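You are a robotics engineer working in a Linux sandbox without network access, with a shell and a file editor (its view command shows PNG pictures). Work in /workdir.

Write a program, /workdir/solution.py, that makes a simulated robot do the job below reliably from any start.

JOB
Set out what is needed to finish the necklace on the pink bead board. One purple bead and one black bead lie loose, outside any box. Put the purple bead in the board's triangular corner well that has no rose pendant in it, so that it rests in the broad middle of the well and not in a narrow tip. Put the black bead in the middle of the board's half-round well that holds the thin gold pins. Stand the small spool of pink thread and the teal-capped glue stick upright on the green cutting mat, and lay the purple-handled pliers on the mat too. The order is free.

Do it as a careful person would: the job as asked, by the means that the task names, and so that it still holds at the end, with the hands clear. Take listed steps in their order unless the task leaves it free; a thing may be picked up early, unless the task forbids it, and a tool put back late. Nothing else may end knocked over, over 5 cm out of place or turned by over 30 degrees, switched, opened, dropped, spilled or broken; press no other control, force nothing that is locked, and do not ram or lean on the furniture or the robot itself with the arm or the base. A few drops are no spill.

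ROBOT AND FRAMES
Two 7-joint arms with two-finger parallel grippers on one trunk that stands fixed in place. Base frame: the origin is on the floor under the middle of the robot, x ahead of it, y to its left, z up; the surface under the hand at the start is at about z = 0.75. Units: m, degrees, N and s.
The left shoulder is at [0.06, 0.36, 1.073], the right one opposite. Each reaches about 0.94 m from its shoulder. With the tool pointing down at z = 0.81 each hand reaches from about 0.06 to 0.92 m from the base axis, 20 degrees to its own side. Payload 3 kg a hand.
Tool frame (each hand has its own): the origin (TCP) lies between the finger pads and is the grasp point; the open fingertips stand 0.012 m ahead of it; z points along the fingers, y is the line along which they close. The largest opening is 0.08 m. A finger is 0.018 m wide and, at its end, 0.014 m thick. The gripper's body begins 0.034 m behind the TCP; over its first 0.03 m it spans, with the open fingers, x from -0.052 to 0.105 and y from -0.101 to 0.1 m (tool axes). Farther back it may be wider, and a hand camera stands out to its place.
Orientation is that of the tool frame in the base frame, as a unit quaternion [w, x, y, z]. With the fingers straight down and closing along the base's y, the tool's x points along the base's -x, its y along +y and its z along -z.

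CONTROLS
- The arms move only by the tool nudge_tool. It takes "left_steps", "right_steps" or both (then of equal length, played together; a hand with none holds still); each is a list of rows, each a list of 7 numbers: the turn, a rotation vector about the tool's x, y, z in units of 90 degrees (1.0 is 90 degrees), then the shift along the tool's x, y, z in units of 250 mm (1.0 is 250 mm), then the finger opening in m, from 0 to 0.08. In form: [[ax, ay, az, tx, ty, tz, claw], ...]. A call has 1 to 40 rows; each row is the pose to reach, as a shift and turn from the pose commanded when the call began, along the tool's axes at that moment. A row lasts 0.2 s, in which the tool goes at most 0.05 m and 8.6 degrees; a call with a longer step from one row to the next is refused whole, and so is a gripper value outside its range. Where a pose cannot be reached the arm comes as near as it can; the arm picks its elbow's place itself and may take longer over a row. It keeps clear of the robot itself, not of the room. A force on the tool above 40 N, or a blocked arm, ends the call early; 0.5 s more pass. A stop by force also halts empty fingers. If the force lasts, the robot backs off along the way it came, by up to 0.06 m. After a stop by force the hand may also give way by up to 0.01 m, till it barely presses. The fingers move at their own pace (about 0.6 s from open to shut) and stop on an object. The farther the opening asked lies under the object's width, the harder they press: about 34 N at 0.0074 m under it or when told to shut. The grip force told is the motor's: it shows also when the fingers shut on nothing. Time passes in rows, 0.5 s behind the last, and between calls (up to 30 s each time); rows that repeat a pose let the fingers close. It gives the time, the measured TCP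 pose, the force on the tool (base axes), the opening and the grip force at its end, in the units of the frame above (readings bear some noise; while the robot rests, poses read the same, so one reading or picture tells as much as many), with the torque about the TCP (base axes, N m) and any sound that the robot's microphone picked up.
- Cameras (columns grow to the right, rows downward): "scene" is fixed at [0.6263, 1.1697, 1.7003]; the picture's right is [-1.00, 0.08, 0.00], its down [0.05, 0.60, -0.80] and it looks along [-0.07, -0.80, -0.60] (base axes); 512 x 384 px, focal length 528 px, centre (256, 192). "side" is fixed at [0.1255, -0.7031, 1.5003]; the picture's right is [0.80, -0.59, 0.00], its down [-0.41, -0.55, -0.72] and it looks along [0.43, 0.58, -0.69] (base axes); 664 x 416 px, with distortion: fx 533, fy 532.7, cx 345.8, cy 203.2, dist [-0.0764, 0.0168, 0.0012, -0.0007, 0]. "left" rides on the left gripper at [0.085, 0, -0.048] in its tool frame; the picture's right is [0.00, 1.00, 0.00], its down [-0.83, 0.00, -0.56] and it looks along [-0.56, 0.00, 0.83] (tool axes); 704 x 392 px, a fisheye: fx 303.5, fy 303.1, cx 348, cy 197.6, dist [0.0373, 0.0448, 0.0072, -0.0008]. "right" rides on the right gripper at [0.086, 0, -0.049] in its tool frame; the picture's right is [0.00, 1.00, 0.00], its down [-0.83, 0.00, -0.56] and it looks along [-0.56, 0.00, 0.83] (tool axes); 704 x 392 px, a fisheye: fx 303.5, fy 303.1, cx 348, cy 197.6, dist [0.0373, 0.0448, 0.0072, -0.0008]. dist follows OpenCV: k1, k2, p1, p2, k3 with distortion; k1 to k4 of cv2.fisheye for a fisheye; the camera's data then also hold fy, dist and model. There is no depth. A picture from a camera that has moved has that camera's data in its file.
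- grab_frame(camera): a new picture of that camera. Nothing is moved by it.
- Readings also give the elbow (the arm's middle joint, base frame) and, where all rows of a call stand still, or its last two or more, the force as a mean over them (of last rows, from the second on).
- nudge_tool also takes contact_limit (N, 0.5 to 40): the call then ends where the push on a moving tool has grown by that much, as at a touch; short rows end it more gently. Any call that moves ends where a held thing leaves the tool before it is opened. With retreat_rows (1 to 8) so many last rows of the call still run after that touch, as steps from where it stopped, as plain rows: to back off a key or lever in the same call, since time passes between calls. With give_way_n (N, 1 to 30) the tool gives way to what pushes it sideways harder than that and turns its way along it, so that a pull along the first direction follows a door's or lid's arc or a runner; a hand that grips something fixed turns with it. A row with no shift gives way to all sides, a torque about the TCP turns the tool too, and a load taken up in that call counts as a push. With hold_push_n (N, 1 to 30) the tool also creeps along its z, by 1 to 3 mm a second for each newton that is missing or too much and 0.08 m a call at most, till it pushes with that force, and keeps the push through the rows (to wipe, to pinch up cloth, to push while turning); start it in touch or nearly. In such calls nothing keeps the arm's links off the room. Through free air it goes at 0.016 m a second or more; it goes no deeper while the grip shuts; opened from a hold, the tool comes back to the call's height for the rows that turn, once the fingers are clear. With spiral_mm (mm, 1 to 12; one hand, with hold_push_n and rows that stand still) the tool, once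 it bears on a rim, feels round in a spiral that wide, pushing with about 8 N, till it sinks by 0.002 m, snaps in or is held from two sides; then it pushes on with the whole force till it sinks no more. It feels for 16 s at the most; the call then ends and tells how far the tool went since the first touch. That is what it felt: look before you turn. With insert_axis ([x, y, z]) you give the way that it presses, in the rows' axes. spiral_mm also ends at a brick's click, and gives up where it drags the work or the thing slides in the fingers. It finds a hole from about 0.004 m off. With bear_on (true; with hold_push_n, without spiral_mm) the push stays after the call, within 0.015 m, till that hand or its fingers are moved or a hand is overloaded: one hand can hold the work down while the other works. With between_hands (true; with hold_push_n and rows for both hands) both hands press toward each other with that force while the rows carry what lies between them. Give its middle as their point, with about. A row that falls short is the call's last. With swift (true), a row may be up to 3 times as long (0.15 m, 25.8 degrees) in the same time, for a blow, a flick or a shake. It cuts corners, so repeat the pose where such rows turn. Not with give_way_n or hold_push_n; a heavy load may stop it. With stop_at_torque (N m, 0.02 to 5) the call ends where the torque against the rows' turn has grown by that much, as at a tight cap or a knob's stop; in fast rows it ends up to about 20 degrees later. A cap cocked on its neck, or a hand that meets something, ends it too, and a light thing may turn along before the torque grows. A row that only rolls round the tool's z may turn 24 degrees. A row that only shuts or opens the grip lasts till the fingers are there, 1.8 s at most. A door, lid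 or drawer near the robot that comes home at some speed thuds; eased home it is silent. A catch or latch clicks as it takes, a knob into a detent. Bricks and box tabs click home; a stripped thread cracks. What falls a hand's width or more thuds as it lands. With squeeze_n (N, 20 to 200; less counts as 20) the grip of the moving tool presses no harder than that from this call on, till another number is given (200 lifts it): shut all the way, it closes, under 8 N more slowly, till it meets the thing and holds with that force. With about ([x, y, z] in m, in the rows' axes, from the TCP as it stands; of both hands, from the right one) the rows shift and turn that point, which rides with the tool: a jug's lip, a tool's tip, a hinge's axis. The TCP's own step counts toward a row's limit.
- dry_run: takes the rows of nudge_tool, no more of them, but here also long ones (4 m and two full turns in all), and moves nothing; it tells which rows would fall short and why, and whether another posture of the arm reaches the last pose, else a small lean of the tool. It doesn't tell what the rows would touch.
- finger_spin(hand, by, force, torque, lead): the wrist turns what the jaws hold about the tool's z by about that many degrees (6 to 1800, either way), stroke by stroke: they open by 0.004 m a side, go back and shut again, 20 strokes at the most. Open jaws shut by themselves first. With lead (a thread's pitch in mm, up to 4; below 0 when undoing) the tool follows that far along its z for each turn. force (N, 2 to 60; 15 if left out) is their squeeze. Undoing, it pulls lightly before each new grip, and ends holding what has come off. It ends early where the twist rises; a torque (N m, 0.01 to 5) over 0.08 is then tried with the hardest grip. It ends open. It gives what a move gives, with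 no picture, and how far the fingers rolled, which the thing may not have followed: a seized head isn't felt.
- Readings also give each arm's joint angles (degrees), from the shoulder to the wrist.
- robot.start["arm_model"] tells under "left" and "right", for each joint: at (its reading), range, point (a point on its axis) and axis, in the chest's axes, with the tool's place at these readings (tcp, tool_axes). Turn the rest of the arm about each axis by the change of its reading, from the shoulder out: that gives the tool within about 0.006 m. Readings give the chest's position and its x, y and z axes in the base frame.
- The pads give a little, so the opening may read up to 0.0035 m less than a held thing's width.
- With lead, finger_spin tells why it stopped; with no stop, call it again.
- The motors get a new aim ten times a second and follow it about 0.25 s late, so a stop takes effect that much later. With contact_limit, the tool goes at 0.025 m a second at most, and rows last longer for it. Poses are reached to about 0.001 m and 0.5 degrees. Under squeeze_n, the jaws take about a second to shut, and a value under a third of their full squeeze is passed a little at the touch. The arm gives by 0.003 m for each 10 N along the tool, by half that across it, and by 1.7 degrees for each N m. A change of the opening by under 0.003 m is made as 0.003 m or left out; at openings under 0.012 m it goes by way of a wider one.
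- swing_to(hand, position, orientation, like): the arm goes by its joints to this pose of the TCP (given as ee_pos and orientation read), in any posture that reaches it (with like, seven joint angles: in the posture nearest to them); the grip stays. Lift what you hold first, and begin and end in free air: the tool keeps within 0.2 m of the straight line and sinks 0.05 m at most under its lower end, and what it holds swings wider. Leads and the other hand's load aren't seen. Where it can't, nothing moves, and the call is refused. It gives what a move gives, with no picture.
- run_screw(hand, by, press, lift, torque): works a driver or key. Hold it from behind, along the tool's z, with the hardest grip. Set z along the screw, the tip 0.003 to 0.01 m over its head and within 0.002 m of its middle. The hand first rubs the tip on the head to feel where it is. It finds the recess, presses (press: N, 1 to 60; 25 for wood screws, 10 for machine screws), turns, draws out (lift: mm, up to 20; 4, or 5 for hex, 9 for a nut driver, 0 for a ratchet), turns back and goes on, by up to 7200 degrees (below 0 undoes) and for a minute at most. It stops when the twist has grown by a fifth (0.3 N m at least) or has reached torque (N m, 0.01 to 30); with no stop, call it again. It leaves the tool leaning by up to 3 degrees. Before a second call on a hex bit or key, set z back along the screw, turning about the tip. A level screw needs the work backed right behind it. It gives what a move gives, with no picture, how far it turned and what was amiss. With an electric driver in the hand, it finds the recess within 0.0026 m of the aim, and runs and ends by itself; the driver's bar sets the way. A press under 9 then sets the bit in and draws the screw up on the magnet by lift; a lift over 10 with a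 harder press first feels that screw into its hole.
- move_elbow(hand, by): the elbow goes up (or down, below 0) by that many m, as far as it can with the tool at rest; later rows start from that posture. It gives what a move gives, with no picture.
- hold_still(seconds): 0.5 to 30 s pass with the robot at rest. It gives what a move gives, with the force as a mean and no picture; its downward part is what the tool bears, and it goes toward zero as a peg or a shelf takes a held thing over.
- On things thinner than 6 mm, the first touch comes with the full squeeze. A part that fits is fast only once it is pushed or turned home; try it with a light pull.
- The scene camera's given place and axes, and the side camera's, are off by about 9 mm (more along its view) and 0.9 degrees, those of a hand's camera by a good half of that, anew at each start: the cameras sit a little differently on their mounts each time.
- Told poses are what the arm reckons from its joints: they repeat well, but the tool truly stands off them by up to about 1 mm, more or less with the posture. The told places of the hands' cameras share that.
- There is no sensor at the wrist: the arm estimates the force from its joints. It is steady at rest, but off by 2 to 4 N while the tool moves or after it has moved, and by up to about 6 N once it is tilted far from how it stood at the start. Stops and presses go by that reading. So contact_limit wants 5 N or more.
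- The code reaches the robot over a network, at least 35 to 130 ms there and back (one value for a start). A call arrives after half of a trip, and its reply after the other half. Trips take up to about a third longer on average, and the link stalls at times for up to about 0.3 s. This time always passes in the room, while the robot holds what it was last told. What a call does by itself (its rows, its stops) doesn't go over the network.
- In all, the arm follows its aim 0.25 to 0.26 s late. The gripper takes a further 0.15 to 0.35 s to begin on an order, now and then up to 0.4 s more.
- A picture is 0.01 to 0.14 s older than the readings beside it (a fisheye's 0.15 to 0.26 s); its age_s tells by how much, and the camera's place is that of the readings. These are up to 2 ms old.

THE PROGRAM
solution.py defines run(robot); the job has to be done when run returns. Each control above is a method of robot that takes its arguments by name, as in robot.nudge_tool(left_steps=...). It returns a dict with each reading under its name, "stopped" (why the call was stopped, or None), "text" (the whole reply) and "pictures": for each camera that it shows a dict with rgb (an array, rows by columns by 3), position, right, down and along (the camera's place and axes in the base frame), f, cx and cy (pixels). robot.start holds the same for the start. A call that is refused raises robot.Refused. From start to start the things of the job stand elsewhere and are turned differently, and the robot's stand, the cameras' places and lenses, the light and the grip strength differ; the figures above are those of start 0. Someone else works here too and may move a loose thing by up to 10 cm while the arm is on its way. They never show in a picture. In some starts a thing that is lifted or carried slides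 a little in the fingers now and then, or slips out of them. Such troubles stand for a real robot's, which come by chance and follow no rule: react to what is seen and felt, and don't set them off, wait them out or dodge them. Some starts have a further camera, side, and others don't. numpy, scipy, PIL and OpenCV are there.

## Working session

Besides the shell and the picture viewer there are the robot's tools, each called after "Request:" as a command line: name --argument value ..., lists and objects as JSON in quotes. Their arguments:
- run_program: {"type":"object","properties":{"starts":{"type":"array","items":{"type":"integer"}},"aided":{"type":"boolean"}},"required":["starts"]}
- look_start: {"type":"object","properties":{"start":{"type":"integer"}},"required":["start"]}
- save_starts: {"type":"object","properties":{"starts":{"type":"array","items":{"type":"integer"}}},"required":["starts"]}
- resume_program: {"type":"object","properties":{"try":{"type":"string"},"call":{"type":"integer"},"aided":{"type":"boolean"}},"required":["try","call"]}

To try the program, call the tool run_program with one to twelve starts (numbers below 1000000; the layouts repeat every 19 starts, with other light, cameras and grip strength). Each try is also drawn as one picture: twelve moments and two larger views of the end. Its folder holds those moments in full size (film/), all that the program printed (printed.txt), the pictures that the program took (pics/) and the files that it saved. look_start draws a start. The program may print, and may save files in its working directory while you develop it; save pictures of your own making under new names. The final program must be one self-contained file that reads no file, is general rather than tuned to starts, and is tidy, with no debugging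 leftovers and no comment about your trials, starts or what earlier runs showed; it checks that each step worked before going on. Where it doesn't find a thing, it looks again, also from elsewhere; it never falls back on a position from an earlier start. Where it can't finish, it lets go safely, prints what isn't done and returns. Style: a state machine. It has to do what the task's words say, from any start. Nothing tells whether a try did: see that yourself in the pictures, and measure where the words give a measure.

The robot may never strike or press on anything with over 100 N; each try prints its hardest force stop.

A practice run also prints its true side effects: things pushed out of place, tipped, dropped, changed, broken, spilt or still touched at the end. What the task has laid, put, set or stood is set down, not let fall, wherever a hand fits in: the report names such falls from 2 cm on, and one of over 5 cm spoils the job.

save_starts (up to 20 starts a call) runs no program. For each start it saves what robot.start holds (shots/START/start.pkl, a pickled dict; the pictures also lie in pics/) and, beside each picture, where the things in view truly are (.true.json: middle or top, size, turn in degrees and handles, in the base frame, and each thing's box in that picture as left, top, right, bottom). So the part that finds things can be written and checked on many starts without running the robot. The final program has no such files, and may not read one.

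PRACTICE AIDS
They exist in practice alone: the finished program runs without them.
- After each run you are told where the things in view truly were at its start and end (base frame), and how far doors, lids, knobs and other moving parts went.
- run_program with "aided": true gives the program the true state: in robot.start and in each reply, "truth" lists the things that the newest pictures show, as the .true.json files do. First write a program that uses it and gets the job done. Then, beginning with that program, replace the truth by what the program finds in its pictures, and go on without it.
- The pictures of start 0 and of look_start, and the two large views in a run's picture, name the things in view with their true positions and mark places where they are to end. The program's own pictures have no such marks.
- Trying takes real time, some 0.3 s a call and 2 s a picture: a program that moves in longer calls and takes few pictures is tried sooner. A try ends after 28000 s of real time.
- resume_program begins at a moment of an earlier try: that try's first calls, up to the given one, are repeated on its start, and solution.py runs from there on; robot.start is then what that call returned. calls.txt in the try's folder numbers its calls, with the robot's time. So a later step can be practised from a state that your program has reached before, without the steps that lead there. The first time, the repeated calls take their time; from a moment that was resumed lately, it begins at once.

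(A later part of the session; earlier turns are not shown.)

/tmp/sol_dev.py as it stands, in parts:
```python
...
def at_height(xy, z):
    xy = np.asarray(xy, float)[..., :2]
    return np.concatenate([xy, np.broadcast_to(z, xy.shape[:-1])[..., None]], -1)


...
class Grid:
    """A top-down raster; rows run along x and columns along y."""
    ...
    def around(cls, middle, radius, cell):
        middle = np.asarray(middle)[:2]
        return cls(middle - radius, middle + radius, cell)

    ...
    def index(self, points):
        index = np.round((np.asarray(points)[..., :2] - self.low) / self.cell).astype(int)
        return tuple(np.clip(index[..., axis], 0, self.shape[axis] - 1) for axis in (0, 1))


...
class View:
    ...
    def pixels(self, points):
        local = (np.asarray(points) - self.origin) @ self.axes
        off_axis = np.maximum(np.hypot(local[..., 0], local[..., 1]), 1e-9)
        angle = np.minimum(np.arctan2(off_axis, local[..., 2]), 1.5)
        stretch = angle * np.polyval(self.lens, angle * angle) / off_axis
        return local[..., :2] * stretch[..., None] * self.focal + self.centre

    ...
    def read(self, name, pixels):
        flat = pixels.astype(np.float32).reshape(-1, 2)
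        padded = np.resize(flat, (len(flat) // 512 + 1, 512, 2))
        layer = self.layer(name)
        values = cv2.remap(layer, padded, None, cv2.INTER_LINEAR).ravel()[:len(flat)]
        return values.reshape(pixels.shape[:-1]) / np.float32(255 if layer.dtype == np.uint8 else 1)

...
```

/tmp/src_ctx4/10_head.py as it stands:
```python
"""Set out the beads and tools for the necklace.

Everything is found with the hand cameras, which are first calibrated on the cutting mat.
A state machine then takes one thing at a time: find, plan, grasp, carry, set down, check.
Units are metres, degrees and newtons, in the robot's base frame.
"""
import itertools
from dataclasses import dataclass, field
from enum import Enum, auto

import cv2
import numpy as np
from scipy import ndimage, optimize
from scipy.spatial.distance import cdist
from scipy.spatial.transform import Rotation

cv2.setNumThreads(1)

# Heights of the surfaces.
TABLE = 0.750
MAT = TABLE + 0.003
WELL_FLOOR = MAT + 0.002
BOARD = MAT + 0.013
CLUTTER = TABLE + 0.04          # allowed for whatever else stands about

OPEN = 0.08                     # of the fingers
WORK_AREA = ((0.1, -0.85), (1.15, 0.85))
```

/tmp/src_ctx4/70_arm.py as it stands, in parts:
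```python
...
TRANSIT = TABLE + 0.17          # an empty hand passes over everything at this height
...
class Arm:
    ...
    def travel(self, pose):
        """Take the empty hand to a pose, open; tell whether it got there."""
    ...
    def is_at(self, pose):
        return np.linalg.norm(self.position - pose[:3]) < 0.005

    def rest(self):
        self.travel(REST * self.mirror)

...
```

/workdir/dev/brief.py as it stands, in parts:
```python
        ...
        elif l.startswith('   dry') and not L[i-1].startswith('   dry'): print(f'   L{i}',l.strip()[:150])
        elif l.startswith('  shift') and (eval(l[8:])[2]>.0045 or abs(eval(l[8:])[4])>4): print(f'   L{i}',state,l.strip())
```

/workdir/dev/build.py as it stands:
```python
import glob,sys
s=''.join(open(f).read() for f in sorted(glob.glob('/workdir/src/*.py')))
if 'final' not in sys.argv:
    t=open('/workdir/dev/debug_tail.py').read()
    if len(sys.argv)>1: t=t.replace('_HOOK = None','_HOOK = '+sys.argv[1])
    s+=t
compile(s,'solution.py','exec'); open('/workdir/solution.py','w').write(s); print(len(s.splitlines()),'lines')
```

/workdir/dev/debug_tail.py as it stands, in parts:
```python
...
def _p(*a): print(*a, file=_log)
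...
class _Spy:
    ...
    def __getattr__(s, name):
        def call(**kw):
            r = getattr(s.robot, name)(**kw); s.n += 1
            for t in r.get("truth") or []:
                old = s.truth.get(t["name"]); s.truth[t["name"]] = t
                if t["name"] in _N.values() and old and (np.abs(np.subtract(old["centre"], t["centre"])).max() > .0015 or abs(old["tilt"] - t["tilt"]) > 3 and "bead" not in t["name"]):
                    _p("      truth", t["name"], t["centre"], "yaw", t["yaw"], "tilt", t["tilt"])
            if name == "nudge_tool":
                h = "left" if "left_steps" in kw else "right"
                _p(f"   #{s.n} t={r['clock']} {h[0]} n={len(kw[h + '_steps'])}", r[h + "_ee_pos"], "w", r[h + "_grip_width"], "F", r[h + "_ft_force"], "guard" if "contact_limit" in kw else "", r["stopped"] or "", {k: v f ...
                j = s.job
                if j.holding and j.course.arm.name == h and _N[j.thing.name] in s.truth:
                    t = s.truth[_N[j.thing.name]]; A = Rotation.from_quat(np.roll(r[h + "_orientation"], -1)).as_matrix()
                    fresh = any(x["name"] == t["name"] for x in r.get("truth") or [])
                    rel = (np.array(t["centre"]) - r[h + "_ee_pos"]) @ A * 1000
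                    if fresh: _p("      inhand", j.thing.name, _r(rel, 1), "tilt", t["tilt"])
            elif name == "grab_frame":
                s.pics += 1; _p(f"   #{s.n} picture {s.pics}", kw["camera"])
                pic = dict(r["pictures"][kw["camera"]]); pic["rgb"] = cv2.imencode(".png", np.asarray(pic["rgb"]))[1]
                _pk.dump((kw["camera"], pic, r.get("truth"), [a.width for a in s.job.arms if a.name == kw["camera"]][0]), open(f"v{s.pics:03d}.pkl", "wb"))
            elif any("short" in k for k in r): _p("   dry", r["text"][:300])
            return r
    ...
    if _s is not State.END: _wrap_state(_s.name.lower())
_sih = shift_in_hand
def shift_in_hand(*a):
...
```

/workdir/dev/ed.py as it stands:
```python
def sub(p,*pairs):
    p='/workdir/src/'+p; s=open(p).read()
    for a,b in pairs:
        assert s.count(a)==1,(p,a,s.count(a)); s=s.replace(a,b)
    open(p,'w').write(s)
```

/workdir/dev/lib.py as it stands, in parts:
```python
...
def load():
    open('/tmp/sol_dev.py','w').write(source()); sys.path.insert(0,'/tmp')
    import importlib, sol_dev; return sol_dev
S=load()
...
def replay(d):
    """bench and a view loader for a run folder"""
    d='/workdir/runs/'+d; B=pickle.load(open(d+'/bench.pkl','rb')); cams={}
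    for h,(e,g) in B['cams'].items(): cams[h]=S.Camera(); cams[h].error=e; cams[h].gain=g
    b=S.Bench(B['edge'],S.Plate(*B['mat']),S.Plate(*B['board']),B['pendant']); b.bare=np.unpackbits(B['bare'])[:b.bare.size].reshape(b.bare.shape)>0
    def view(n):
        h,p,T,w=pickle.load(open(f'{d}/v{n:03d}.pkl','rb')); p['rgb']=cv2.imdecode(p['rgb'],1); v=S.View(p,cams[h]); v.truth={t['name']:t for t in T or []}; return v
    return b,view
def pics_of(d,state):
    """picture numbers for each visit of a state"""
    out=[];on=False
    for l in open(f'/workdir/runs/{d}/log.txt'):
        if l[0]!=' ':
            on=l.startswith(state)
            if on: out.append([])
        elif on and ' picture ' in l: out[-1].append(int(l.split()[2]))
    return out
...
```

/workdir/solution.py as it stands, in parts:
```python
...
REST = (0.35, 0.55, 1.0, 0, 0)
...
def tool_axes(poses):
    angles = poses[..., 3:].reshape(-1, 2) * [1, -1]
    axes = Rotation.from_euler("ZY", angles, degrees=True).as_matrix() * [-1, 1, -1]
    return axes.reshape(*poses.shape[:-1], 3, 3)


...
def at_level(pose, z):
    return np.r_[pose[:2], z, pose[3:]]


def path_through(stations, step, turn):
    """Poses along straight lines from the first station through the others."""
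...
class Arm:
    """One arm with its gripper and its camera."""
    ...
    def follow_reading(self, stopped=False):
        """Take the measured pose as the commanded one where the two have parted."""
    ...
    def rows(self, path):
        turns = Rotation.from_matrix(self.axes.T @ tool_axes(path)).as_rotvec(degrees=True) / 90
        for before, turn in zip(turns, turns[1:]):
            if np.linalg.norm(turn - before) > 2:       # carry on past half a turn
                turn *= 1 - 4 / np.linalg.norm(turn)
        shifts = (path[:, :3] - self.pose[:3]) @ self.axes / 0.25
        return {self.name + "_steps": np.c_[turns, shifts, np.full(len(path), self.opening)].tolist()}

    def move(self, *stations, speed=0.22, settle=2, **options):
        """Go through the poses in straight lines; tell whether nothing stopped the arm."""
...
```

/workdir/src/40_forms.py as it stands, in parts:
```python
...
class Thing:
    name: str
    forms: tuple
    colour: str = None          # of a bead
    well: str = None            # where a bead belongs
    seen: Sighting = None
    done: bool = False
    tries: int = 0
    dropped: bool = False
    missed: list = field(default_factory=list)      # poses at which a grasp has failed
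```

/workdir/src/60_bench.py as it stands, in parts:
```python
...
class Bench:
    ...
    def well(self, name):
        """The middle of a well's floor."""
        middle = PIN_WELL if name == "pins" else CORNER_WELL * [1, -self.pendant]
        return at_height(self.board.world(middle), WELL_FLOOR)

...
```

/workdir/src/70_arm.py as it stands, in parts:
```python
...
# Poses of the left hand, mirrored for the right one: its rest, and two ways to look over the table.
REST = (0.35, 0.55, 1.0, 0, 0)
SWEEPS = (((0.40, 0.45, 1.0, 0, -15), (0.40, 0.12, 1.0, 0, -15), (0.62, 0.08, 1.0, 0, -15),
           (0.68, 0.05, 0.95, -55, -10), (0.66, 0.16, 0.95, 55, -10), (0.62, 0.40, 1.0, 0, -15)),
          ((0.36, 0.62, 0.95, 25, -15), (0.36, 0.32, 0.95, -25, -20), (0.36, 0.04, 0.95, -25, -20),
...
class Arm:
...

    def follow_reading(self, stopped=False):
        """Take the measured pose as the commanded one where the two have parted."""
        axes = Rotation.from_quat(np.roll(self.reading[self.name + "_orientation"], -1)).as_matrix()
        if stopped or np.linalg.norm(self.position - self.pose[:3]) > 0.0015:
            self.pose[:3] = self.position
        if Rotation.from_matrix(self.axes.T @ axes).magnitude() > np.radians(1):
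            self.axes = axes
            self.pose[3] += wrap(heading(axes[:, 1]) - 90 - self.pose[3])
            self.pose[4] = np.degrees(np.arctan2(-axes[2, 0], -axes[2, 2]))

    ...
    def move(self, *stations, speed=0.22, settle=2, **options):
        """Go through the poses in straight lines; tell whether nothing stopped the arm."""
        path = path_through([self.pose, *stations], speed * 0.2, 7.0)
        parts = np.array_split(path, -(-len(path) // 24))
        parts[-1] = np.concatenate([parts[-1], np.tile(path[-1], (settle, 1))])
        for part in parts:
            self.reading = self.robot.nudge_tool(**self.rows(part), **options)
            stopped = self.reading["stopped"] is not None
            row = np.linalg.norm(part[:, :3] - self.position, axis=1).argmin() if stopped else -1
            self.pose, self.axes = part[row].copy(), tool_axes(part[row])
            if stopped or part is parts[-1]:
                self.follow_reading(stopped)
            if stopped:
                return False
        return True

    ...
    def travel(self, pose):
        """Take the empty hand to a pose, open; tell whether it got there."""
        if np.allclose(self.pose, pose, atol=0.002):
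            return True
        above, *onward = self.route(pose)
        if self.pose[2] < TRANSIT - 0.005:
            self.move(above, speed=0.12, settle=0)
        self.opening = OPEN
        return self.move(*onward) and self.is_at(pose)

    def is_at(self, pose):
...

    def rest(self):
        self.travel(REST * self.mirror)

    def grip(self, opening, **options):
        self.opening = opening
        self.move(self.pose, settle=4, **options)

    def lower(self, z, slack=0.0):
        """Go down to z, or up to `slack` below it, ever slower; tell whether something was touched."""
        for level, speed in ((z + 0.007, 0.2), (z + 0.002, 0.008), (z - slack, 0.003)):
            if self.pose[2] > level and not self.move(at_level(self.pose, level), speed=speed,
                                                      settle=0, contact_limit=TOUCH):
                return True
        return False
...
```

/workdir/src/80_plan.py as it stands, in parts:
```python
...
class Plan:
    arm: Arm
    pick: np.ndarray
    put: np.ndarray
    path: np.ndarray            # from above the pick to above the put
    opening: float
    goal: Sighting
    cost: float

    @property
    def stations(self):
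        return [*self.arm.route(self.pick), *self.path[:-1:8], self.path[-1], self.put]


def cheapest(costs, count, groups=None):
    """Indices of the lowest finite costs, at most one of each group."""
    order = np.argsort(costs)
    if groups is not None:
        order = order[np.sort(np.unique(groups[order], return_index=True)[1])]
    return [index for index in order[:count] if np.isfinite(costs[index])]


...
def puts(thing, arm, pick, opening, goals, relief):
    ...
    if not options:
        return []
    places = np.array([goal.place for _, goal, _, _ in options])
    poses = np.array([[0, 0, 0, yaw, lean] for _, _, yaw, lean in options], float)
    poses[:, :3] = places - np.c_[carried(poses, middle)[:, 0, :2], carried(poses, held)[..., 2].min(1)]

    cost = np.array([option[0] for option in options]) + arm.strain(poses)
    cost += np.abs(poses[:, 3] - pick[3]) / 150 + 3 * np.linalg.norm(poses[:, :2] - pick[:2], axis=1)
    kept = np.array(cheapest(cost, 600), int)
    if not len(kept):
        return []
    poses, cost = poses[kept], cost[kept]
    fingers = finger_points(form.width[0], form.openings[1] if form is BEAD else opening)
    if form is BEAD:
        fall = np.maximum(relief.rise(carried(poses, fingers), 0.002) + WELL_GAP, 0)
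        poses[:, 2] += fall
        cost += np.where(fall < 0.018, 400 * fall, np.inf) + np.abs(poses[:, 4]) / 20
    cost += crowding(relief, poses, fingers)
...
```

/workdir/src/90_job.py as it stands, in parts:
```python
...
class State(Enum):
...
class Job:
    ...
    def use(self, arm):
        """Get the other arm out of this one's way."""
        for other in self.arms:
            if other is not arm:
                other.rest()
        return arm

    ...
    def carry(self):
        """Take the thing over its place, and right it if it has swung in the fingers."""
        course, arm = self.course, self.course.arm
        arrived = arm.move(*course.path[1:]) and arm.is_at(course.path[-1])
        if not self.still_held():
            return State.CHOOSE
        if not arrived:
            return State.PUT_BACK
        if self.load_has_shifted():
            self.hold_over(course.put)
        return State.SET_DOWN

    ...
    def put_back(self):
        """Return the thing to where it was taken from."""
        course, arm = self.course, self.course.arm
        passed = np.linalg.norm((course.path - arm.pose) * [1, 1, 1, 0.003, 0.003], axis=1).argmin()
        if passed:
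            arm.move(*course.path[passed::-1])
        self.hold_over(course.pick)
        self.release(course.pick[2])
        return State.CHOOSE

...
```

```bash
cd /workdir/runs; grep -v "^   #\|inhand" 013_start45/log.txt | cut -c1-210 | awk '{printf "%s%s", (/^[A-Z]/?"\n":" |"), $0}' | grep -v "^CHOOSE" | grep "black" | cut -c1-330 | head -30
```

```text
CHART  |  spot glue stick 14 views: (0, [0.4573, 0.2481, 0.75], 0.0, 0.94) err [-2.7, -1.9] |  spot pliers 14 views: (0, [0.3305, -0.1068, 0.75], -84.7, 0.96) err [0.2, -0.3] |  spot spool of thread 14 views: (0, [0.3658, 0.0177, 0.75], 0.0, 0.99) err [-0.2, -1.3] |  spot purple bead 14 views: (0, [0.4815, 0.1478, 0.75], 0.0, 1.
FIND black bead |  spot black bead 2 views: (0, [0.5493, -0.3588, 0.75], 0.0, 1.0) err [-0.7, -1.8] |  -> PLAN cpu 0.3
PLAN black bead |   dry right hand would fall short: row 10, 11 (row 10: joint 1, 2 at its end (1 is at the shoulder); short by 0.034 m and 2.0 degrees; another posture of the arm reaches the last pose) |   dry right hand would fall short: row 10, 11 (row 10: joint 1, 2 at its end (1 is at the shoulder); short by 0.03 m and 3.0 
APPROACH black bead |  -> GRASP cpu 0.1
GRASP black bead |  -> LIFT cpu 0.0
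LIFT black bead |      truth 8 mm black pearl bead [0.549, -0.358, 0.766] yaw 124.0 tilt 5 |  -> CARRY cpu 0.0
CARRY black bead |      truth 8 mm black pearl bead [0.449, -0.319, 0.766] yaw 124.0 tilt 5 |  -> SET_DOWN cpu 0.0
SET_DOWN black bead |      truth 8 mm black pearl bead [0.449, -0.319, 0.762] yaw 124.0 tilt 5 |      truth 8 mm black pearl bead [0.449, -0.32, 0.757] yaw 124.0 tilt 5 |      truth 8 mm black pearl bead [0.449, -0.319, 0.754] yaw 124.0 tilt 5 |  -> CHECK cpu 0.0
CHECK black bead |  spot black bead 2 views: (0, [0.4491, -0.32, 0.75], 0.0, 1.0) err [0.1, -1.0] |  -> CHOOSE cpu 0.2
FIND black bead |  spot black bead 2 views: (0, [0.4489, -0.3202, 0.75], 0.0, 1.0) err [-0.1, -1.2] |  -> PLAN cpu 0.2
PLAN black bead |  plan right pick [0.4489, -0.3202, 0.7624, 15.0, 0.0] put [0.7098, 0.0417, 0.771, 15.0, 7.0] level 0.795 open 0.022 goal [0.7108, 0.0419, 0.755] 0.0 cost 10.6 |  -> APPROACH cpu 0.7
APPROACH black bead |  -> GRASP cpu 0.1
GRASP black bead |  -> LIFT cpu 0.0
LIFT black bead |      truth 8 mm black pearl bead [0.45, -0.32, 0.766] yaw 124.0 tilt 7 |  -> CARRY cpu 0.0
CARRY black bead |      truth 8 mm black pearl bead [0.581, -0.138, 0.786] yaw 124.0 tilt 9 |      truth 8 mm black pearl bead [0.695, 0.019, 0.787] yaw 124.0 tilt 12 |  -> PUT_BACK cpu 0.0
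PUT_BACK black bead |      truth 8 mm black pearl bead [0.572, -0.151, 0.759] yaw 124.0 tilt 9 |      truth 8 mm black pearl bead [0.514, -0.233, 0.759] yaw 124.0 tilt 8 |      truth 8 mm black pearl bead [0.45, -0.32, 0.759] yaw 124.0 tilt 7 |      truth 8 mm black pearl bead [0.45, -0.32, 0.756] yaw 124.0 tilt 7 |      truth 8
FIND black bead |  spot black bead 2 views: (0, [0.4494, -0.3211, 0.75], 0.0, 1.0) err [-0.6, -1.1] |  -> PLAN cpu 0.2
PLAN black bead |  plan right pick [0.4494, -0.3211, 0.7624, 15.0, 0.0] put [0.7098, 0.0417, 0.771, 15.0, 7.0] level 0.795 open 0.022 goal [0.7108, 0.0419, 0.755] 0.0 cost 10.6 |  -> APPROACH cpu 0.7
APPROACH black bead |  -> GRASP cpu 0.1
GRASP black bead |  -> LIFT cpu 0.0
LIFT black bead |      truth 8 mm black pearl bead [0.45, -0.321, 0.766] yaw 124.0 tilt 10 |  -> CARRY cpu 0.0
CARRY black bead |      truth 8 mm black pearl bead [0.58, -0.139, 0.786] yaw 124.0 tilt 11 |      truth 8 mm black pearl bead [0.695, 0.019, 0.787] yaw 124.0 tilt 14 |  -> PUT_BACK cpu 0.0
PUT_BACK black bead |      truth 8 mm black pearl bead [0.572, -0.152, 0.758] yaw 124.0 tilt 12 |      truth 8 mm black pearl bead [0.511, -0.237, 0.76] yaw 124.0 tilt 11 |      truth 8 mm black pearl bead [0.451, -0.321, 0.76] yaw 124.0 tilt 10 |      truth 8 mm black pearl bead [0.451, -0.321, 0.757] yaw 124.0 tilt 10 |      t
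FIND black bead |  spot black bead 2 views: (0, [0.4498, -0.3221, 0.75], 0.0, 1.0) err [-1.2, -1.1] |  -> PLAN cpu 0.2
PLAN black bead |  plan right pick [0.4498, -0.3221, 0.7624, 15.0, 0.0] put [0.7098, 0.0417, 0.771, 15.0, 7.0] level 0.795 open 0.022 goal [0.7108, 0.0419, 0.755] 0.0 cost 10.6 |  -> APPROACH cpu 0.7
APPROACH black bead |  -> GRASP cpu 0.1
GRASP black bead |  -> LIFT cpu 0.0
LIFT black bead |      truth 8 mm black pearl bead [0.452, -0.322, 0.766] yaw 124.0 tilt 11 |  -> CARRY cpu 0.0
CARRY black bead |      truth 8 mm black pearl bead [0.582, -0.14, 0.785] yaw 125.0 tilt 12 |      truth 8 mm black pearl bead [0.695, 0.019, 0.786] yaw 125.0 tilt 14 |  -> PUT_BACK cpu 0.0
PUT_BACK black bead |      truth 8 mm black pearl bead [0.573, -0.153, 0.758] yaw 124.0 tilt 12 |      truth 8 mm black pearl bead [0.512, -0.238, 0.759] yaw 124.0 tilt 11 |      truth 8 mm black pearl bead [0.451, -0.322, 0.76] yaw 124.0 tilt 11 |      truth 8 mm black pearl bead [0.451, -0.322, 0.756] yaw 124.0 tilt 11 |      
```

```bash
cd /workdir/runs; awk '/^PLAN black/{c++} c==1' 013_start45/log.txt | cut -c1-260 | head -16; echo ...; awk '/^PLAN black/{c++} c==2' 013_start45/log.txt | grep -v "truth\|inhand" | cut -c1-420 | sed -n 1,40p; grep -n "nudge" 013_start45/calls.txt | head -2 | cut -c1-300; python - <<'E'
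import pickle
s=pickle.load(open('/workdir/shots/0/start.pkl','rb')); import pprint; pprint.pprint(s['arm_model']['right'],width=160,compact=True); print([k for k in s])
E
```

```text
PLAN black bead
   dry right hand would fall short: row 10, 11 (row 10: joint 1, 2 at its end (1 is at the shoulder); short by 0.034 m and 2.0 degrees; another posture of the arm reaches the last pose)
   dry right hand would fall short: row 10, 11 (row 10: joint 1, 2 at its end (1 is at the shoulder); short by 0.03 m and 3.0 degrees; another posture of the arm reaches the last pose)
   dry right hand would fall short: row 10, 11 (row 10: joint 1, 2 at its end (1 is at the shoulder); short by 0.04 m and 1.0 degrees; another posture of the arm reaches the last pose)
   dry right hand would fall short: row 10, 11 (row 10: joint 1, 2 at its end (1 is at the shoulder); short by 0.035 m and 4.0 degrees; another posture of the arm reaches the last pose)
   dry right hand would fall short: row 10, 11 (row 10: joint 1, 2 at its end (1 is at the shoulder); short by 0.031 m and 4.0 degrees; another posture of the arm reaches the last pose)
   dry right hand would fall short: row 10, 11 (row 10: joint 1, 2 at its end (1 is at the shoulder); short by 0.041 m and 3.0 degrees; another posture of the arm reaches the last pose)
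   dry right hand would fall short: row 10, 11 (row 10: joint 1, 2 at its end (1 is at the shoulder); short by 0.034 m and 2.0 degrees; another posture of the arm reaches the last pose)
   dry right hand would fall short: row 10, 11 (row 10: joint 1, 2 at its end (1 is at the shoulder); short by 0.03 m and 3.0 degrees; another posture of the arm reaches the last pose)
   dry right hand would fall short: row 10, 11 (row 10: joint 1, 2 at its end (1 is at the shoulder); short by 0.04 m and 1.0 degrees; another posture of the arm reaches the last pose)
  plan right pick [0.5493, -0.3588, 0.7624, -30.0, 0.0] put [0.45, -0.32, 0.7635, -30.0, 0.0] level 0.7744 open 0.022 goal [0.45, -0.32, 0.75] 0 cost 3.1
  -> APPROACH cpu 1.7
APPROACH black bead
   #185 t=334.6 r n=14 [0.5495, -0.3586, 0.8195] w 0.08 F [-0.1, -0.9, -0.1]   
   #186 picture 45 right
   #187 t=336.5 r n=6 [0.5496, -0.3579, 0.8199] w 0.045 F [-0.1, -0.8, -0.9]   
...
PLAN black bead
  plan right pick [0.4489, -0.3202, 0.7624, 15.0, 0.0] put [0.7098, 0.0417, 0.771, 15.0, 7.0] level 0.795 open 0.022 goal [0.7108, 0.0419, 0.755] 0.0 cost 10.6
  -> APPROACH cpu 0.7
APPROACH black bead
   #209 t=372.5 r n=11 [0.4488, -0.3202, 0.8201] w 0.0797 F [-0.2, -0.3, 0.5]   
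   #210 picture 50 right
   #211 t=374.4 r n=6 [0.4489, -0.3207, 0.8196] w 0.0549 F [-0.3, -0.4, -0.6]   
  -> GRASP cpu 0.1
GRASP black bead
   #212 t=377.0 r n=2 [0.4487, -0.3204, 0.7685] w 0.0217 F [-0.5, -0.7, 1.0] guard  
   #213 t=378.4 r n=4 [0.4487, -0.3205, 0.764] w 0.0217 F [-0.4, -0.3, 1.1] guard  
   #214 t=380.6 r n=11 [0.4485, -0.3207, 0.7621] w 0.0217 F [-1.4, 0.1, 0.8] guard stopped in row 8 (right hand): the force on the tool changed by as much as was asked; the commanded pose now lies on the row's line, as far along as the tool got 
   #215 t=382.9 r n=5 [0.4485, -0.3207, 0.7621] w 0.0062 F [-1.0, 0.3, -0.1]   
  -> LIFT cpu 0.0
LIFT black bead
   #216 t=384.3 r n=4 [0.4493, -0.3203, 0.774] w 0.0062 F [-1.1, 0.2, -0.7]   
  -> CARRY cpu 0.0
CARRY black bead
   #217 t=388.8 r n=19 [0.5794, -0.139, 0.7936] w 0.0062 F [0.4, -0.5, -1.8]   
   #218 t=392.9 r n=21 [0.6931, 0.0185, 0.7949] w 0.0062 F [0.4, 1.1, -0.3]   
  -> PUT_BACK cpu 0.0
PUT_BACK black bead
   #219 t=393.7 r n=19 [0.6928, 0.0197, 0.7949] w 0.0062 F [0.4, 0.5, 0.2]   
   #220 t=398.2 r n=20 [0.5708, -0.1515, 0.7664] w 0.0062 F [-0.1, 0.4, 0.5]   
   #221 t=401.6 r n=14 [0.5123, -0.2332, 0.7672] w 0.0062 F [0.2, 1.8, -0.4]   
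   #222 t=405.4 r n=16 [0.4487, -0.32, 0.7673] w 0.0062 F [1.7, 0.2, -0.9]   
   #223 t=406.3 r n=2 [0.4487, -0.3201, 0.7646] w 0.0062 F [0.5, -0.2, -0.1] guard  
   #224 t=408.1 r n=12 [0.4486, -0.3205, 0.7622] w 0.0062 F [0.5, 0.2, 0.4] guard stopped in row 6 (right hand): the force on the tool changed by as much as was asked; the commanded pose now lies on the row's line, as far along as the tool got 
   #225 t=409.7 r n=5 [0.4486, -0.3205, 0.7622] w 0.0062 F [0.6, 0.2, 0.3]   
   #226 t=411.6 r n=5 [0.4486, -0.3205, 0.7622] w 0.0152 F [0.7, 0.2, 0.3]   
  -> CHOOSE cpu 0.0
CHOOSE black bead
  -> FIND cpu 0.0
FIND black bead
   #227 t=413.6 r n=7 [0.4478, -0.3202, 0.9202] w 0.0152 F [0.0, -0.1, -2.0]   
   #228 t=415.6 r n=7 [0.438, -0.3272, 0.9254] w 0.08 F [0.3, -0.8, -1.2]   
   #229 picture 51 right
   #230 t=418.6 r n=12 [0.4373, -0.3147, 0.9256] w 0.08 F [0.5, -1.9, -0.2]   
   #231 picture 52 right
  spot black bead 2 views: (0, [0.4494, -0.3211, 0.75], 0.0, 1.0) err [-0.6, -1.1]
1:1 3.2 s nudge_tool
2:2 5.5 s nudge_tool
{'at': [7.18, 9.78, 4.76, 120.69, -1.07, 49.55, 12.56],
 'axis': [[0.0, 0.0, 1.0], [-0.1251, 0.9921, 0.0], [0.1686, 0.0213, 0.9855], [-0.2057, 0.9785, 0.0141], [0.743, 0.1655, -0.6486], [-0.2176, 0.976, -0.0002],
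          [0.0003, -0.0001, -1.0]],
 'point': [[0.06, -0.36, 0.0], [0.06, -0.36, 0.0], [0.1133, -0.3533, 0.3114], [0.1928, -0.3364, 0.2974], [0.5306, -0.2626, 0.1112], [0.5306, -0.2626, 0.1112],
           [0.6166, -0.2435, 0.0042]],
 'range': [[-164.0, 164.0], [-99.0, 99.0], [-164.0, 164.0], [6.0, 174.0], [-164.0, 164.0], [-33.0, 179.0], [-209.0, 119.0]],
 'slides': [False, False, False, False, False, False, False],
 'tcp': [0.6166, -0.2435, -0.0958],
 'tool_axes': [[-1.0, -0.0001, -0.0003], [-0.0001, 1.0, -0.0001], [0.0003, -0.0001, -1.0]]}
['stopped', 'text', 'clock', 'left_ee_pos', 'left_orientation', 'left_ft_force', 'left_wrist_torque', 'left_grip_width', 'left_gripper_force', 'left_joint angles', 'left_elbow', 'right_ee_pos', 'right_orientation', 'right_ft_force', 'right_wrist_torque', 'right_grip_width', 'right_gripper_force', 'right_joint angles', 'right_elbow', 'chest position', 'chest axes', 'pictures', 'arm_model']
```

```bash
cd /workdir/dev
python - <<'E'
p='debug_tail.py'; s=open(p).read()
s=s.replace('''"F", r[h + "_ft_force"],''','''"F", r[h + "_ft_force"], "J", [int(x) for x in r[h + "_joint angles"]],''')
s=s.replace('''            elif any("short" in k for k in r)''','''            elif name in ("swing_to", "move_elbow"):
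                h = kw["hand"]; _p(f"   #{s.n} t={r['clock']} {h[0]} {name}", r[h + "_ee_pos"], "J", [int(x) for x in r[h + "_joint angles"]], r["stopped"] or "")
            elif any("short" in k for k in r)''')
open(p,'w').write(s)
E
python build.py '{"spool":("drop",0.5,50),"purple":("drop",0.9)}'
```

```text
1627 lines
```

Request:
run_program --starts '[45]' --aided true

```text
start 45: the program ran to its end; ended at 407 s after 217 calls; force stops 0; side effects: none; picture: runs/014_start45/film.png
truly, at the start (base frame, m): 8 mm purple pearl bead middle [0.483, 0.148, 0.754], turned 73.0 degrees; bead board corner well top [0.644, -0.042, 0.755], turned -90.0 degrees; bead board pin well top [0.713, 0.043, 0.755], turned -90.0 degrees; thread spool middle [0.366, 0.019, 0.771], turned 59.0 degrees; cutting mat middle [0.768, 0.05, 0.751], turned -90.0 degrees; glue stick middle [0.46, 0.25, 0.79], turned -90.0 degrees; pliers middle [0.327, -0.142, 0.758], turned -84.0 degrees; glue stick cap middle [0.46, 0.25, 0.831], turned -90.0 degrees; rose pendant middle [0.63, 0.116, 0.769], turned -90.0 degrees; beading line spool middle [0.721, 0.266, 0.773], turned -90.0 degrees; 4 mm gold ring lid middle [0.769, 0.191, 0.767], turned to -0.0 degrees (shut 0.0, open 105.0); 4 mm silver ring lid middle [0.769, 0.223, 0.767], turned to -0.0 degrees (shut 0.0, open 105.0); 5 mm gold ring lid middle [0.79, 0.19, 0.767], turned to -0.0 degrees (shut 0.0, open 105.0); 5 mm silver ring lid middle [0.789, 0.224, 0.767], turned to -0.0 degrees (shut 0.0, open 105.0); 6 mm gold ring lid middle [0.81, 0.19, 0.767], turned to -0.0 degrees (shut 0.0, open 105.0); 6 mm silver ring lid middle [0.809, 0.224, 0.767], turned to -0.0 degrees (shut 0.0, open 105.0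)
truly, at the end (base frame, m): bead board corner well top [0.644, -0.042, 0.755], turned -90.0 degrees; bead board pin well top [0.713, 0.043, 0.755], turned -90.0 degrees; thread spool middle [0.579, 0.192, 0.774], turned 77.0 degrees; cutting mat middle [0.768, 0.05, 0.751], turned -90.0 degrees; glue stick middle [0.623, 0.32, 0.793], turned -90.0 degrees; pliers middle [0.634, -0.16, 0.761], turned -150.0 degrees; glue stick cap middle [0.623, 0.32, 0.834], turned -90.0 degrees; microfibre cloth middle [0.658, 0.583, 0.753], its own corners [[0.553, 0.681, 0.754], [0.557, 0.484, 0.753], [0.756, 0.488, 0.753], [0.751, 0.685, 0.754]], 100% lying open; teaspoon middle [0.64, -0.55, 0.757], turned -5.0 degrees; gift box middle [0.64, 0.75, 0.764], turned -84.0 degrees; kitchen scale tare button middle [0.609, -0.796, 0.769], slid to -0.0 (shut 0.0, open 0.002); ruler middle [0.7, -0.48, 0.751], turned 2.0 degrees
truly, parts that move: 4 mm gold ring lid turns from 0 (shut) to 105 (open) degrees: -0 at the start, -0 to -0 on the way, -0 at the end; 4 mm silver ring lid turns from 0 (shut) to 105 (open) degrees: -0 at the start, -0 to -0 on the way, -0 at the end; 5 mm gold ring lid turns from 0 (shut) to 105 (open) degrees: -0 at the start, -0 to -0 on the way, -0 at the end; 5 mm silver ring lid turns from 0 (shut) to 105 (open) degrees: -0 at the start, -0 to -0 on the way, -0 at the end; 6 mm gold ring lid turns from 0 (shut) to 105 (open) degrees: -0 at the start, -0 to -0 on the way, -0 at the end; 6 mm silver ring lid turns from 0 (shut) to 105 (open) degrees: -0 at the start, -0 to -0 on the way, -0 at the end; bead organiser lid turns from 0 (shut) to 110 (open) degrees: -0 at the start, -0 to -0 on the way, -0 at the end; kitchen scale tare button slides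 from 0 (shut) to 2 (open) mm: -0 at the start, -0 to -0 on the way, -0 at the end
pur [0.0, 0.0, 4.0]; bla [-2.0, -2.0, 4.0]; glu tilt 0 z 0.793; spo tilt 0 z 0.774; pli tilt 1 z 0.761
tries [1, 1, 2, 2, 1] calls 217 pictures 57 clock 407.2
```

```bash
cd /workdir/runs; ls | tail -2; python - <<'E'
import re
st='';last=None
for l in open('014_start45/log.txt'):
    if l[0]!=' ': st=l.strip()
    m=re.match(r'   #(\d+) t=\S+ r .*?(\[.*?\]).*J (\[.*?\])',l)
    if m:
        J=eval(m[3])
        if (last is None or abs(J[0]-last[0])>12 or abs(J[1]-last[1])>25) and int(m[1])<225: print(m[1],st,[round(x,2) for x in eval(m[2])],J); last=J
E
```

```text
013_start45
014_start45
2 SURVEY [0.4, -0.45, 1.0] [-4, -20, -8, 149, -6, 66, -8]
4 SURVEY [0.4, -0.12, 1.0] [15, -10, 16, 139, 11, 64, 24]
6 SURVEY [0.62, -0.08, 1.0] [14, 25, 12, 92, 0, 76, 26]
12 SURVEY [0.62, -0.4, 1.0] [-3, 14, 0, 107, -1, 72, -3]
14 SURVEY [0.35, -0.55, 1.0] [-18, -31, -15, 159, -10, 51, -25]
58 FIND pliers [0.32, -0.11, 0.93] [17, -13, 23, 152, 15, 53, 17]
66 GRASP pliers [0.33, -0.14, 0.77] [26, 15, 6, 161, -22, 3, -41]
92 GRASP spool of thread [0.37, 0.02, 0.78] [39, 24, 9, 138, -12, 18, 0]
97 LIFT spool of thread [0.47, 0.1, 0.8] [62, 34, -14, 118, 140, 28, -147]
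102 FIND spool of thread [0.47, 0.09, 0.94] [78, 28, -32, 102, 7, 66, -34]
115 CARRY spool of thread [0.58, 0.19, 0.79] [60, 61, -21, 67, 23, 54, -38]
122 CHECK spool of thread [0.35, -0.55, 1.0] [17, -46, -52, 157, -40, 62, -1]
170 FIND black bead [0.54, -0.35, 0.93] [50, 12, -52, 129, 19, 58, 14]
183 CARRY black bead [0.63, -0.16, 0.79] [54, 40, -33, 114, 36, 33, 11]
190 CHECK black bead [0.35, -0.55, 1.0] [20, -50, -54, 157, -43, 65, 0]
208 REVIEW black bead [0.66, -0.15, 0.93] [51, 39, -42, 91, 32, 75, 10]
212 REVIEW black bead [0.35, -0.55, 1.0] [16, -46, -50, 157, -39, 62, -2]
```

```bash
cd /workdir/dev; cat > exp_tail.py <<'E'

def run(robot):
    print(robot.start["text"][:900]); print([k for k in robot.start])
    a = Arm(robot, "right"); a.opening = 0
    def show(tag):
        r = a.reading; print(tag, r["clock"], r["right_ee_pos"], r["right_joint angles"], r["right_elbow"], r["stopped"], {k: v for k, v in r.items() if "short" in k})
    show("start")
    path = path_through([a.pose, a.pose + [-0.12, -0.17, 0, 0, -3]], 0.012, 7)
    a.reading = robot.nudge_tool(**a.rows(path)); show("back"); print(a.reading["text"][:700]); a.follow_reading(True)
    a.move(at_level(a.pose, 0.95)); show("up")
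    a.move(np.array(REST) * a.mirror); show("rest")
    q = np.roll(Rotation.from_matrix(tool_axes(np.array(REST) * a.mirror)).as_quat(), 1)
    a.reading = robot.swing_to(hand="right", position=(np.array(REST) * a.mirror)[:3].tolist(), orientation=q.tolist(), like=[0, -25, 0, 155, 0, 50, 0]); show("swing"); print(a.reading["text"][:300])
    a.follow_reading(True)
    a.move(np.array([0.6, -0.1, 0.95, 15, 0]), np.array([0.7098, 0.0417, 0.81, 15, 7])); show("reach")
E
python - <<'E'
import glob
s=''.join(open(f).read() for f in sorted(glob.glob('/workdir/src/*.py')))+open('exp_tail.py').read()
open('/workdir/solution.py','w').write(s)
E
```

```text
(no output)
```

Request:
resume_program --try "013_start45" --call 218 --aided true

```text
start 45: the program ran to its end; ended at 409 s after 5 calls; force stops 0; side effects: box black is still touched; picture: runs/015_start45/film.png
truly, at the start (base frame, m): 8 mm purple pearl bead middle [0.483, 0.148, 0.754], turned 73.0 degrees; bead board corner well top [0.644, -0.042, 0.755], turned -90.0 degrees; bead board pin well top [0.713, 0.043, 0.755], turned -90.0 degrees; thread spool middle [0.366, 0.019, 0.771], turned 59.0 degrees; cutting mat middle [0.768, 0.05, 0.751], turned -90.0 degrees; glue stick middle [0.46, 0.25, 0.79], turned -90.0 degrees; pliers middle [0.327, -0.142, 0.758], turned -84.0 degrees; glue stick cap middle [0.46, 0.25, 0.831], turned -90.0 degrees; rose pendant middle [0.63, 0.116, 0.769], turned -90.0 degrees; beading line spool middle [0.721, 0.266, 0.773], turned -90.0 degrees; 4 mm gold ring lid middle [0.769, 0.191, 0.767], turned to -0.0 degrees (shut 0.0, open 105.0); 4 mm silver ring lid middle [0.769, 0.223, 0.767], turned to -0.0 degrees (shut 0.0, open 105.0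); 5 mm gold ring lid middle [0.79, 0.19, 0.767], turned to -0.0 degrees (shut 0.0, open 105.0); 5 mm silver ring lid middle [0.789, 0.224, 0.767], turned to -0.0 degrees (shut 0.0, open 105.0); 6 mm gold ring lid middle [0.81, 0.19, 0.767], turned to -0.0 degrees (shut 0.0, open 105.0); 6 mm silver ring lid middle [0.809, 0.224, 0.767], turned to -0.0 degrees (shut 0.0, open 105.0)
truly, at the end (base frame, m): 8 mm purple pearl bead middle [0.642, -0.043, 0.759], turned 88.0 degrees; bead board corner well top [0.644, -0.041, 0.755], turned -90.0 degrees; 8 mm black pearl bead middle [0.711, 0.044, 0.803], turned 124.0 degrees; bead board pin well top [0.713, 0.043, 0.755], turned -90.0 degrees; thread spool middle [0.571, 0.19, 0.774], turned -171.0 degrees; cutting mat middle [0.768, 0.05, 0.751], turned -90.0 degrees; glue stick middle [0.623, 0.32, 0.793], turned -90.0 degrees; pliers middle [0.635, -0.16, 0.761], turned -151.0 degrees; gold head pin middle [0.71, 0.041, 0.756], turned -97.0 degrees; gold head pin middle [0.7, 0.044, 0.756], turned -96.0 degrees; gold eye pin middle [0.716, 0.044, 0.756], turned -90.0 degrees; gold eye pin middle [0.713, 0.038, 0.756], turned 84.0 degrees; gold head pin middle [0.696, 0.042, 0.756], turned -91.0 degrees; gold head pin middle [0.706, 0.055, 0.756], turned -102.0 degrees; gold head pin middle [0.722, 0.046, 0.756], turned -86.0 degrees; gold head pin middle [0.726, 0.042, 0.756], turned -91.0 degrees
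truly, parts that move: 4 mm gold ring lid turns from 0 (shut) to 105 (open) degrees: -0 at the start, -0 to -0 on the way, -0 at the end; 4 mm silver ring lid turns from 0 (shut) to 105 (open) degrees: -0 at the start, -0 to -0 on the way, -0 at the end; 5 mm gold ring lid turns from 0 (shut) to 105 (open) degrees: -0 at the start, -0 to -0 on the way, -0 at the end; 5 mm silver ring lid turns from 0 (shut) to 105 (open) degrees: -0 at the start, -0 to -0 on the way, -0 at the end; 6 mm gold ring lid turns from 0 (shut) to 105 (open) degrees: -0 at the start, -0 to -0 on the way, -0 at the end; 6 mm silver ring lid turns from 0 (shut) to 105 (open) degrees: -0 at the start, -0 to -0 on the way, -0 at the end; bead organiser lid turns from 0 (shut) to 110 (open) degrees: -0 at the start, -0 to -0 on the way, -0 at the end; kitchen scale tare button slides from 0 (shut) to 2 (open) mm: -0 at the start, -0 to -0 on the way, -0 at the end
 [0.3832, -0.3701, 1.0242]
right hand out of reach, approached as far as the arm can: row 17 (row 17: joint 1, 2 at its end (1 is at the shoulder); short by 0.005 m and 0.0 degrees)
right joints allow a turn about the tool's z of: [70.0, -250.0]
chest position: [0.0001, -0.0, 1.0729]
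ches
['stopped', 'text', 'clock', 'left_ee_pos', 'left_orientation', 'left_ft_force', 'left_wrist_torque', 'left_grip_width', 'left_gripper_force', 'left_joint angles', 'left_elbow', 'right_ee_pos', 'right_orientation', 'right_ft_force', 'right_wrist_torque', 'right_grip_width', 'right_gripper_force', 'right_joint angles', 'right_elbow', 'right hand out of reach, approached as far as the arm can', "right joints allow a turn about the tool's z of", 'chest position', 'chest axes', 'truth', 'pictures', 'arm_model']
start 392.9 [0.6933, 0.0186, 0.795] [163.4, -98.7, -91.2, 79.2, -103.4, 82.6, 48.2] [0.3832, -0.3701, 1.0242] None {}
back 397.1 [0.5729, -0.15, 0.7961] [129.4, -80.7, -103.4, 121.1, -92.0, 71.6, 55.1] [0.322, -0.552, 1.1053] None {}
clock: 397.1
left_ee_pos: [0.3496, 0.5494, 1.0002]
left_orientation: [-0.001, 0.001, 1.0, -0.001]
left_ft_force: [0.6, -0.4, -0.6]
left_wrist_torque: [0.01, 0.31, -0.17]
left_grip_width: 0.08
left_gripper_force: 0.1
left_joint angles: [-20.6, -31.5, -13.2, 159.9, -8.8, 51.4, -26.5]
left_elbow: [-0.0369, 0.3441, 1.384]
right_ee_pos: [0.5729, -0.15, 0.7961]
right_orientation: [0.033, -0.131, 0.991, 0.004]
right_ft_force: [1.5, 1.4, -0.6]
right_wrist_torque: [-0.1, 0.08, 0.06]
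right_grip_width: 0.0062
right_gripper_force: 25.2
right_joint angles: [129.4, -80.7, -103.4, 121.1, -92.0, 71.6, 55.1]
right_elbow: [0.322, -0.552, 1.1053]
right joints allow a turn about the tool's z of: [60.0, -260.0]

up 398.8 [0.573, -0.1503, 0.9498] [125.6, -73.7, -86.3, 121.5, -77.1, 82.4, 52.2] [0.303, -0.557, 1.167] None {}
rest 402.2 [0.3507, -0.5508, 1.0016] [41.4, -80.5, -65.6, 153.2, -63.9, 92.3, 17.1] [-0.1201, -0.6187, 1.159] None {}
swing 404.5 [0.3501, -0.5498, 0.9996] [-12.7, -32.5, -21.4, 159.7, -14.4, 52.1, -21.9] [-0.0489, -0.366, 1.381] None {}
clock: 404.5
left_ee_pos: [0.3497, 0.5496, 0.9999]
left_orientation: [-0.001, 0.001, 1.0, 0.0]
left_ft_force: [1.0, 0.2, -0.3]
left_wrist_torque: [-0.01, 0.1, -0.16]
left_grip_width: 0.08
left_gripper_force: 0.0
left_joint angles: [-20.6, -31.5, -13.2, 159.9, -8.9, 51.3, -26.5]
left_elbow: [-0.0371,
reach 409.1 [0.7095, 0.0421, 0.8107] [28.0, 54.6, 5.4, 75.6, -9.1, 43.4, 22.2] [0.3259, -0.21, 1.189] None {}
```

```bash
cd /workdir/dev; python - <<'E'
from lib import *
import re
tiles=[]
for d in ('013_start40','013_start41','013_start43','013_start44','014_start45','011_start15','011_start22'):
    L=open(f'/workdir/runs/{d}/log.txt').read()
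    seg=L[L.rindex('SET_DOWN black'):]; seg=seg[:seg.index('CHECK black')]
    put=re.findall(r'plan .*put (\[.*?\])',L)[-1]
    print(d,put,[ (m[0],m[1][:7]) for m in re.findall(r'#\d+ t=\S+ \w n=\d+ \[\S+ \S+ (\S+)\].*?(stopped|$)',seg,re.M)])
    b,view=replay(d); a=view(13); c=view(pics_of(d,'CHECK black')[-1][0])
    g=S.Grid.around(b.well('pins'),.045,.00035); P=S.at_height(g.points,.7555)
    for v in (a,c): tiles.append(cv2.remap(v.rgb,v.pixels(P).astype(np.float32),None,cv2.INTER_CUBIC)[30:-50])
show(tiles[0:10:2]+tiles[1:10:2],5)
E
```

```text
013_start40 [0.7104, 0.0427, 0.771, 0.0, 7.0] [('0.7774', ''), ('0.7728', ''), ('0.7695', 'stopped'), ('0.7696', ''), ('0.7697', '')]
013_start41 [0.7597, 0.0416, 0.7723, 15.0, 14.0] [('0.7791', ''), ('0.7741', ''), ('0.7705', ''), ('0.7707', '')]
013_start43 [0.7133, 0.0914, 0.7723, 15.0, 14.0] [('0.778', ''), ('0.7747', ''), ('0.7699', ''), ('0.77', '')]
013_start44 [0.7608, -0.0098, 0.7718, 15.0, 14.0] [('0.779', ''), ('0.7741', ''), ('0.7699', 'stopped'), ('0.7699', ''), ('0.7699', '')]
014_start45 [0.71, 0.042, 0.771, 0.0, 7.0] [('0.7785', ''), ('0.7736', ''), ('0.7692', ''), ('0.7695', '')]
011_start15 [0.8115, 0.0906, 0.7718, 0.0, 14.0] [('0.7784', ''), ('0.7735', ''), ('0.7714', ''), ('0.7713', '')]
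011_start22 [0.7636, 0.0418, 0.7718, 0.0, 14.0] [('0.7777', ''), ('0.7725', ''), ('0.7703', ''), ('0.7704', '')]
```

View /workdir/view/t.png

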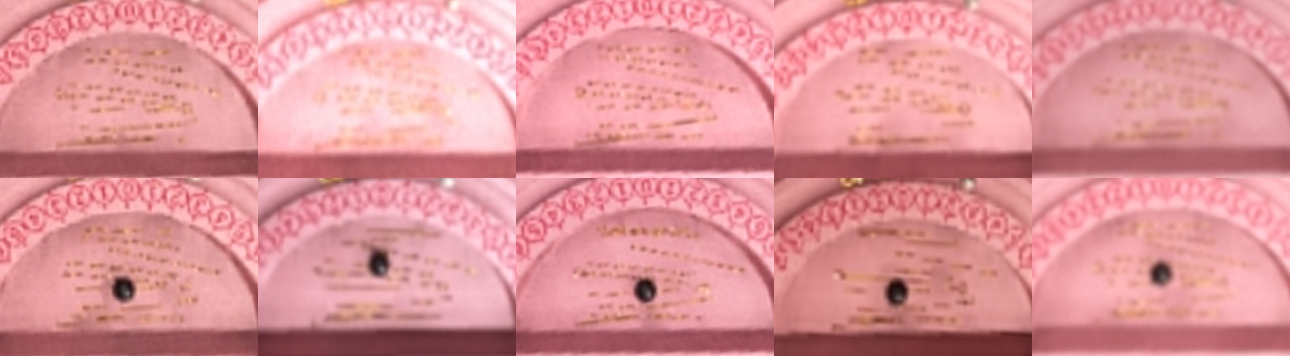

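```bash
cd /workdir/dev; python - <<'E'
from ed import sub
sub('70_arm.py',
('''REST = (0.35, 0.55, 1.0, 0, 0)
''','''REST = (0.35, 0.55, 1.0, 0, 0)
REST_JOINTS = [0, -25, 0, 155, 0, 50, 0]
'''),
('''    def follow_reading(self''','''    @property
    def wound_up(self):
        """Whether the upper arm or the forearm has rolled far, which costs reach."""
        joints = self.reading[self.name + "_joint angles"]
        return abs(joints[2]) > 35 or abs(joints[4]) > 75

    def follow_reading(self'''),
('''        """Go through the poses in straight lines; tell whether nothing stopped the arm."""
''','''        """Go through the poses in straight lines; tell whether the arm got to the last one."""
'''),
('''            stopped = self.reading["stopped"] is not None
''','''            stopped = self.reading["stopped"] is not None or not self.is_at(part[-1])
'''),
('''        return self.move(*onward) and self.is_at(pose)
''','''        return self.move(*onward)
'''),
('''    def rest(self):
        self.travel(REST * self.mirror)
''','''    def rest(self):
        """Withdraw to the side, and there unwind the arm if it needs it."""
        pose = REST * self.mirror
        self.travel(pose)
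        if not self.wound_up or self.pose[2] < TRANSIT - 0.005:
            return
        orientation = np.roll(Rotation.from_matrix(tool_axes(pose)).as_quat(), 1)
        with suppress(self.robot.Refused):
            self.reading = self.robot.swing_to(hand=self.name, position=pose[:3].tolist(),
                                               orientation=orientation.tolist(), like=REST_JOINTS)
            self.pose, self.axes = pose, tool_axes(pose)
            self.follow_reading()
'''))
sub('10_head.py',('import itertools\n','import itertools\nfrom contextlib import suppress\n'))
sub('40_forms.py',('''    missed: list = field(default_factory=list)      # poses at which a grasp has failed
''','''    missed: list = field(default_factory=list)      # poses at which a grasp has failed
    unreached: list = field(default_factory=list)   # poses to which it could not be carried
'''))
sub('80_plan.py',('''    kept = np.array(cheapest(cost, 600), int)
''','''    for unreached in thing.unreached:
        cost += 6.0 * (np.abs(poses - unreached) < [0.03, 0.03, np.inf, 40, 5]).all(1)
    kept = np.array(cheapest(cost, 600), int)
'''))
sub('90_job.py',
('''        """Get the other arm out of this one's way."""
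        for other in self.arms:
            if other is not arm:
''','''        """Get the other arm out of this one's way, and this one into a good posture."""
        for other in self.arms:
            if other is not arm or other.wound_up:
'''),
('''        arrived = arm.move(*course.path[1:]) and arm.is_at(course.path[-1])
''','''        arrived = arm.move(*course.path[1:])
'''),
('''        if not arrived:
            return State.PUT_BACK
''','''        if not arrived:
            self.thing.unreached.append(course.put)
            return State.PUT_BACK
'''),
('''        if passed:
            arm.move(*course.path[passed::-1])
''','''        if passed > 2:
            arm.move(*course.path[passed - 2::-1])
'''))
p='debug_tail.py'; s=open(p).read()
s=s.replace('''_sih = shift_in_hand''','''_isat = Arm.is_at
def _isat2(self, pose):
    d = np.linalg.norm(self.position - pose[:3])
    if d > 0.0025 and not self.reading["stopped"]: _p("  deviation %.1f mm" % (d * 1000), [k for k in self.reading if "reach" in k])
    return _isat(self, pose)
Arm.is_at = _isat2
_sih = shift_in_hand''')
open(p,'w').write(s)
s=open('brief.py').read()
s=s.replace("        elif l.startswith('  shift')","        elif l.startswith('  deviation') or 'swing_to' in l: print(f'   L{i}',state,l.strip())\n        elif l.startswith('  shift')")
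open('brief.py','w').write(s)
E
python build.py
```

```text
1655 lines
```

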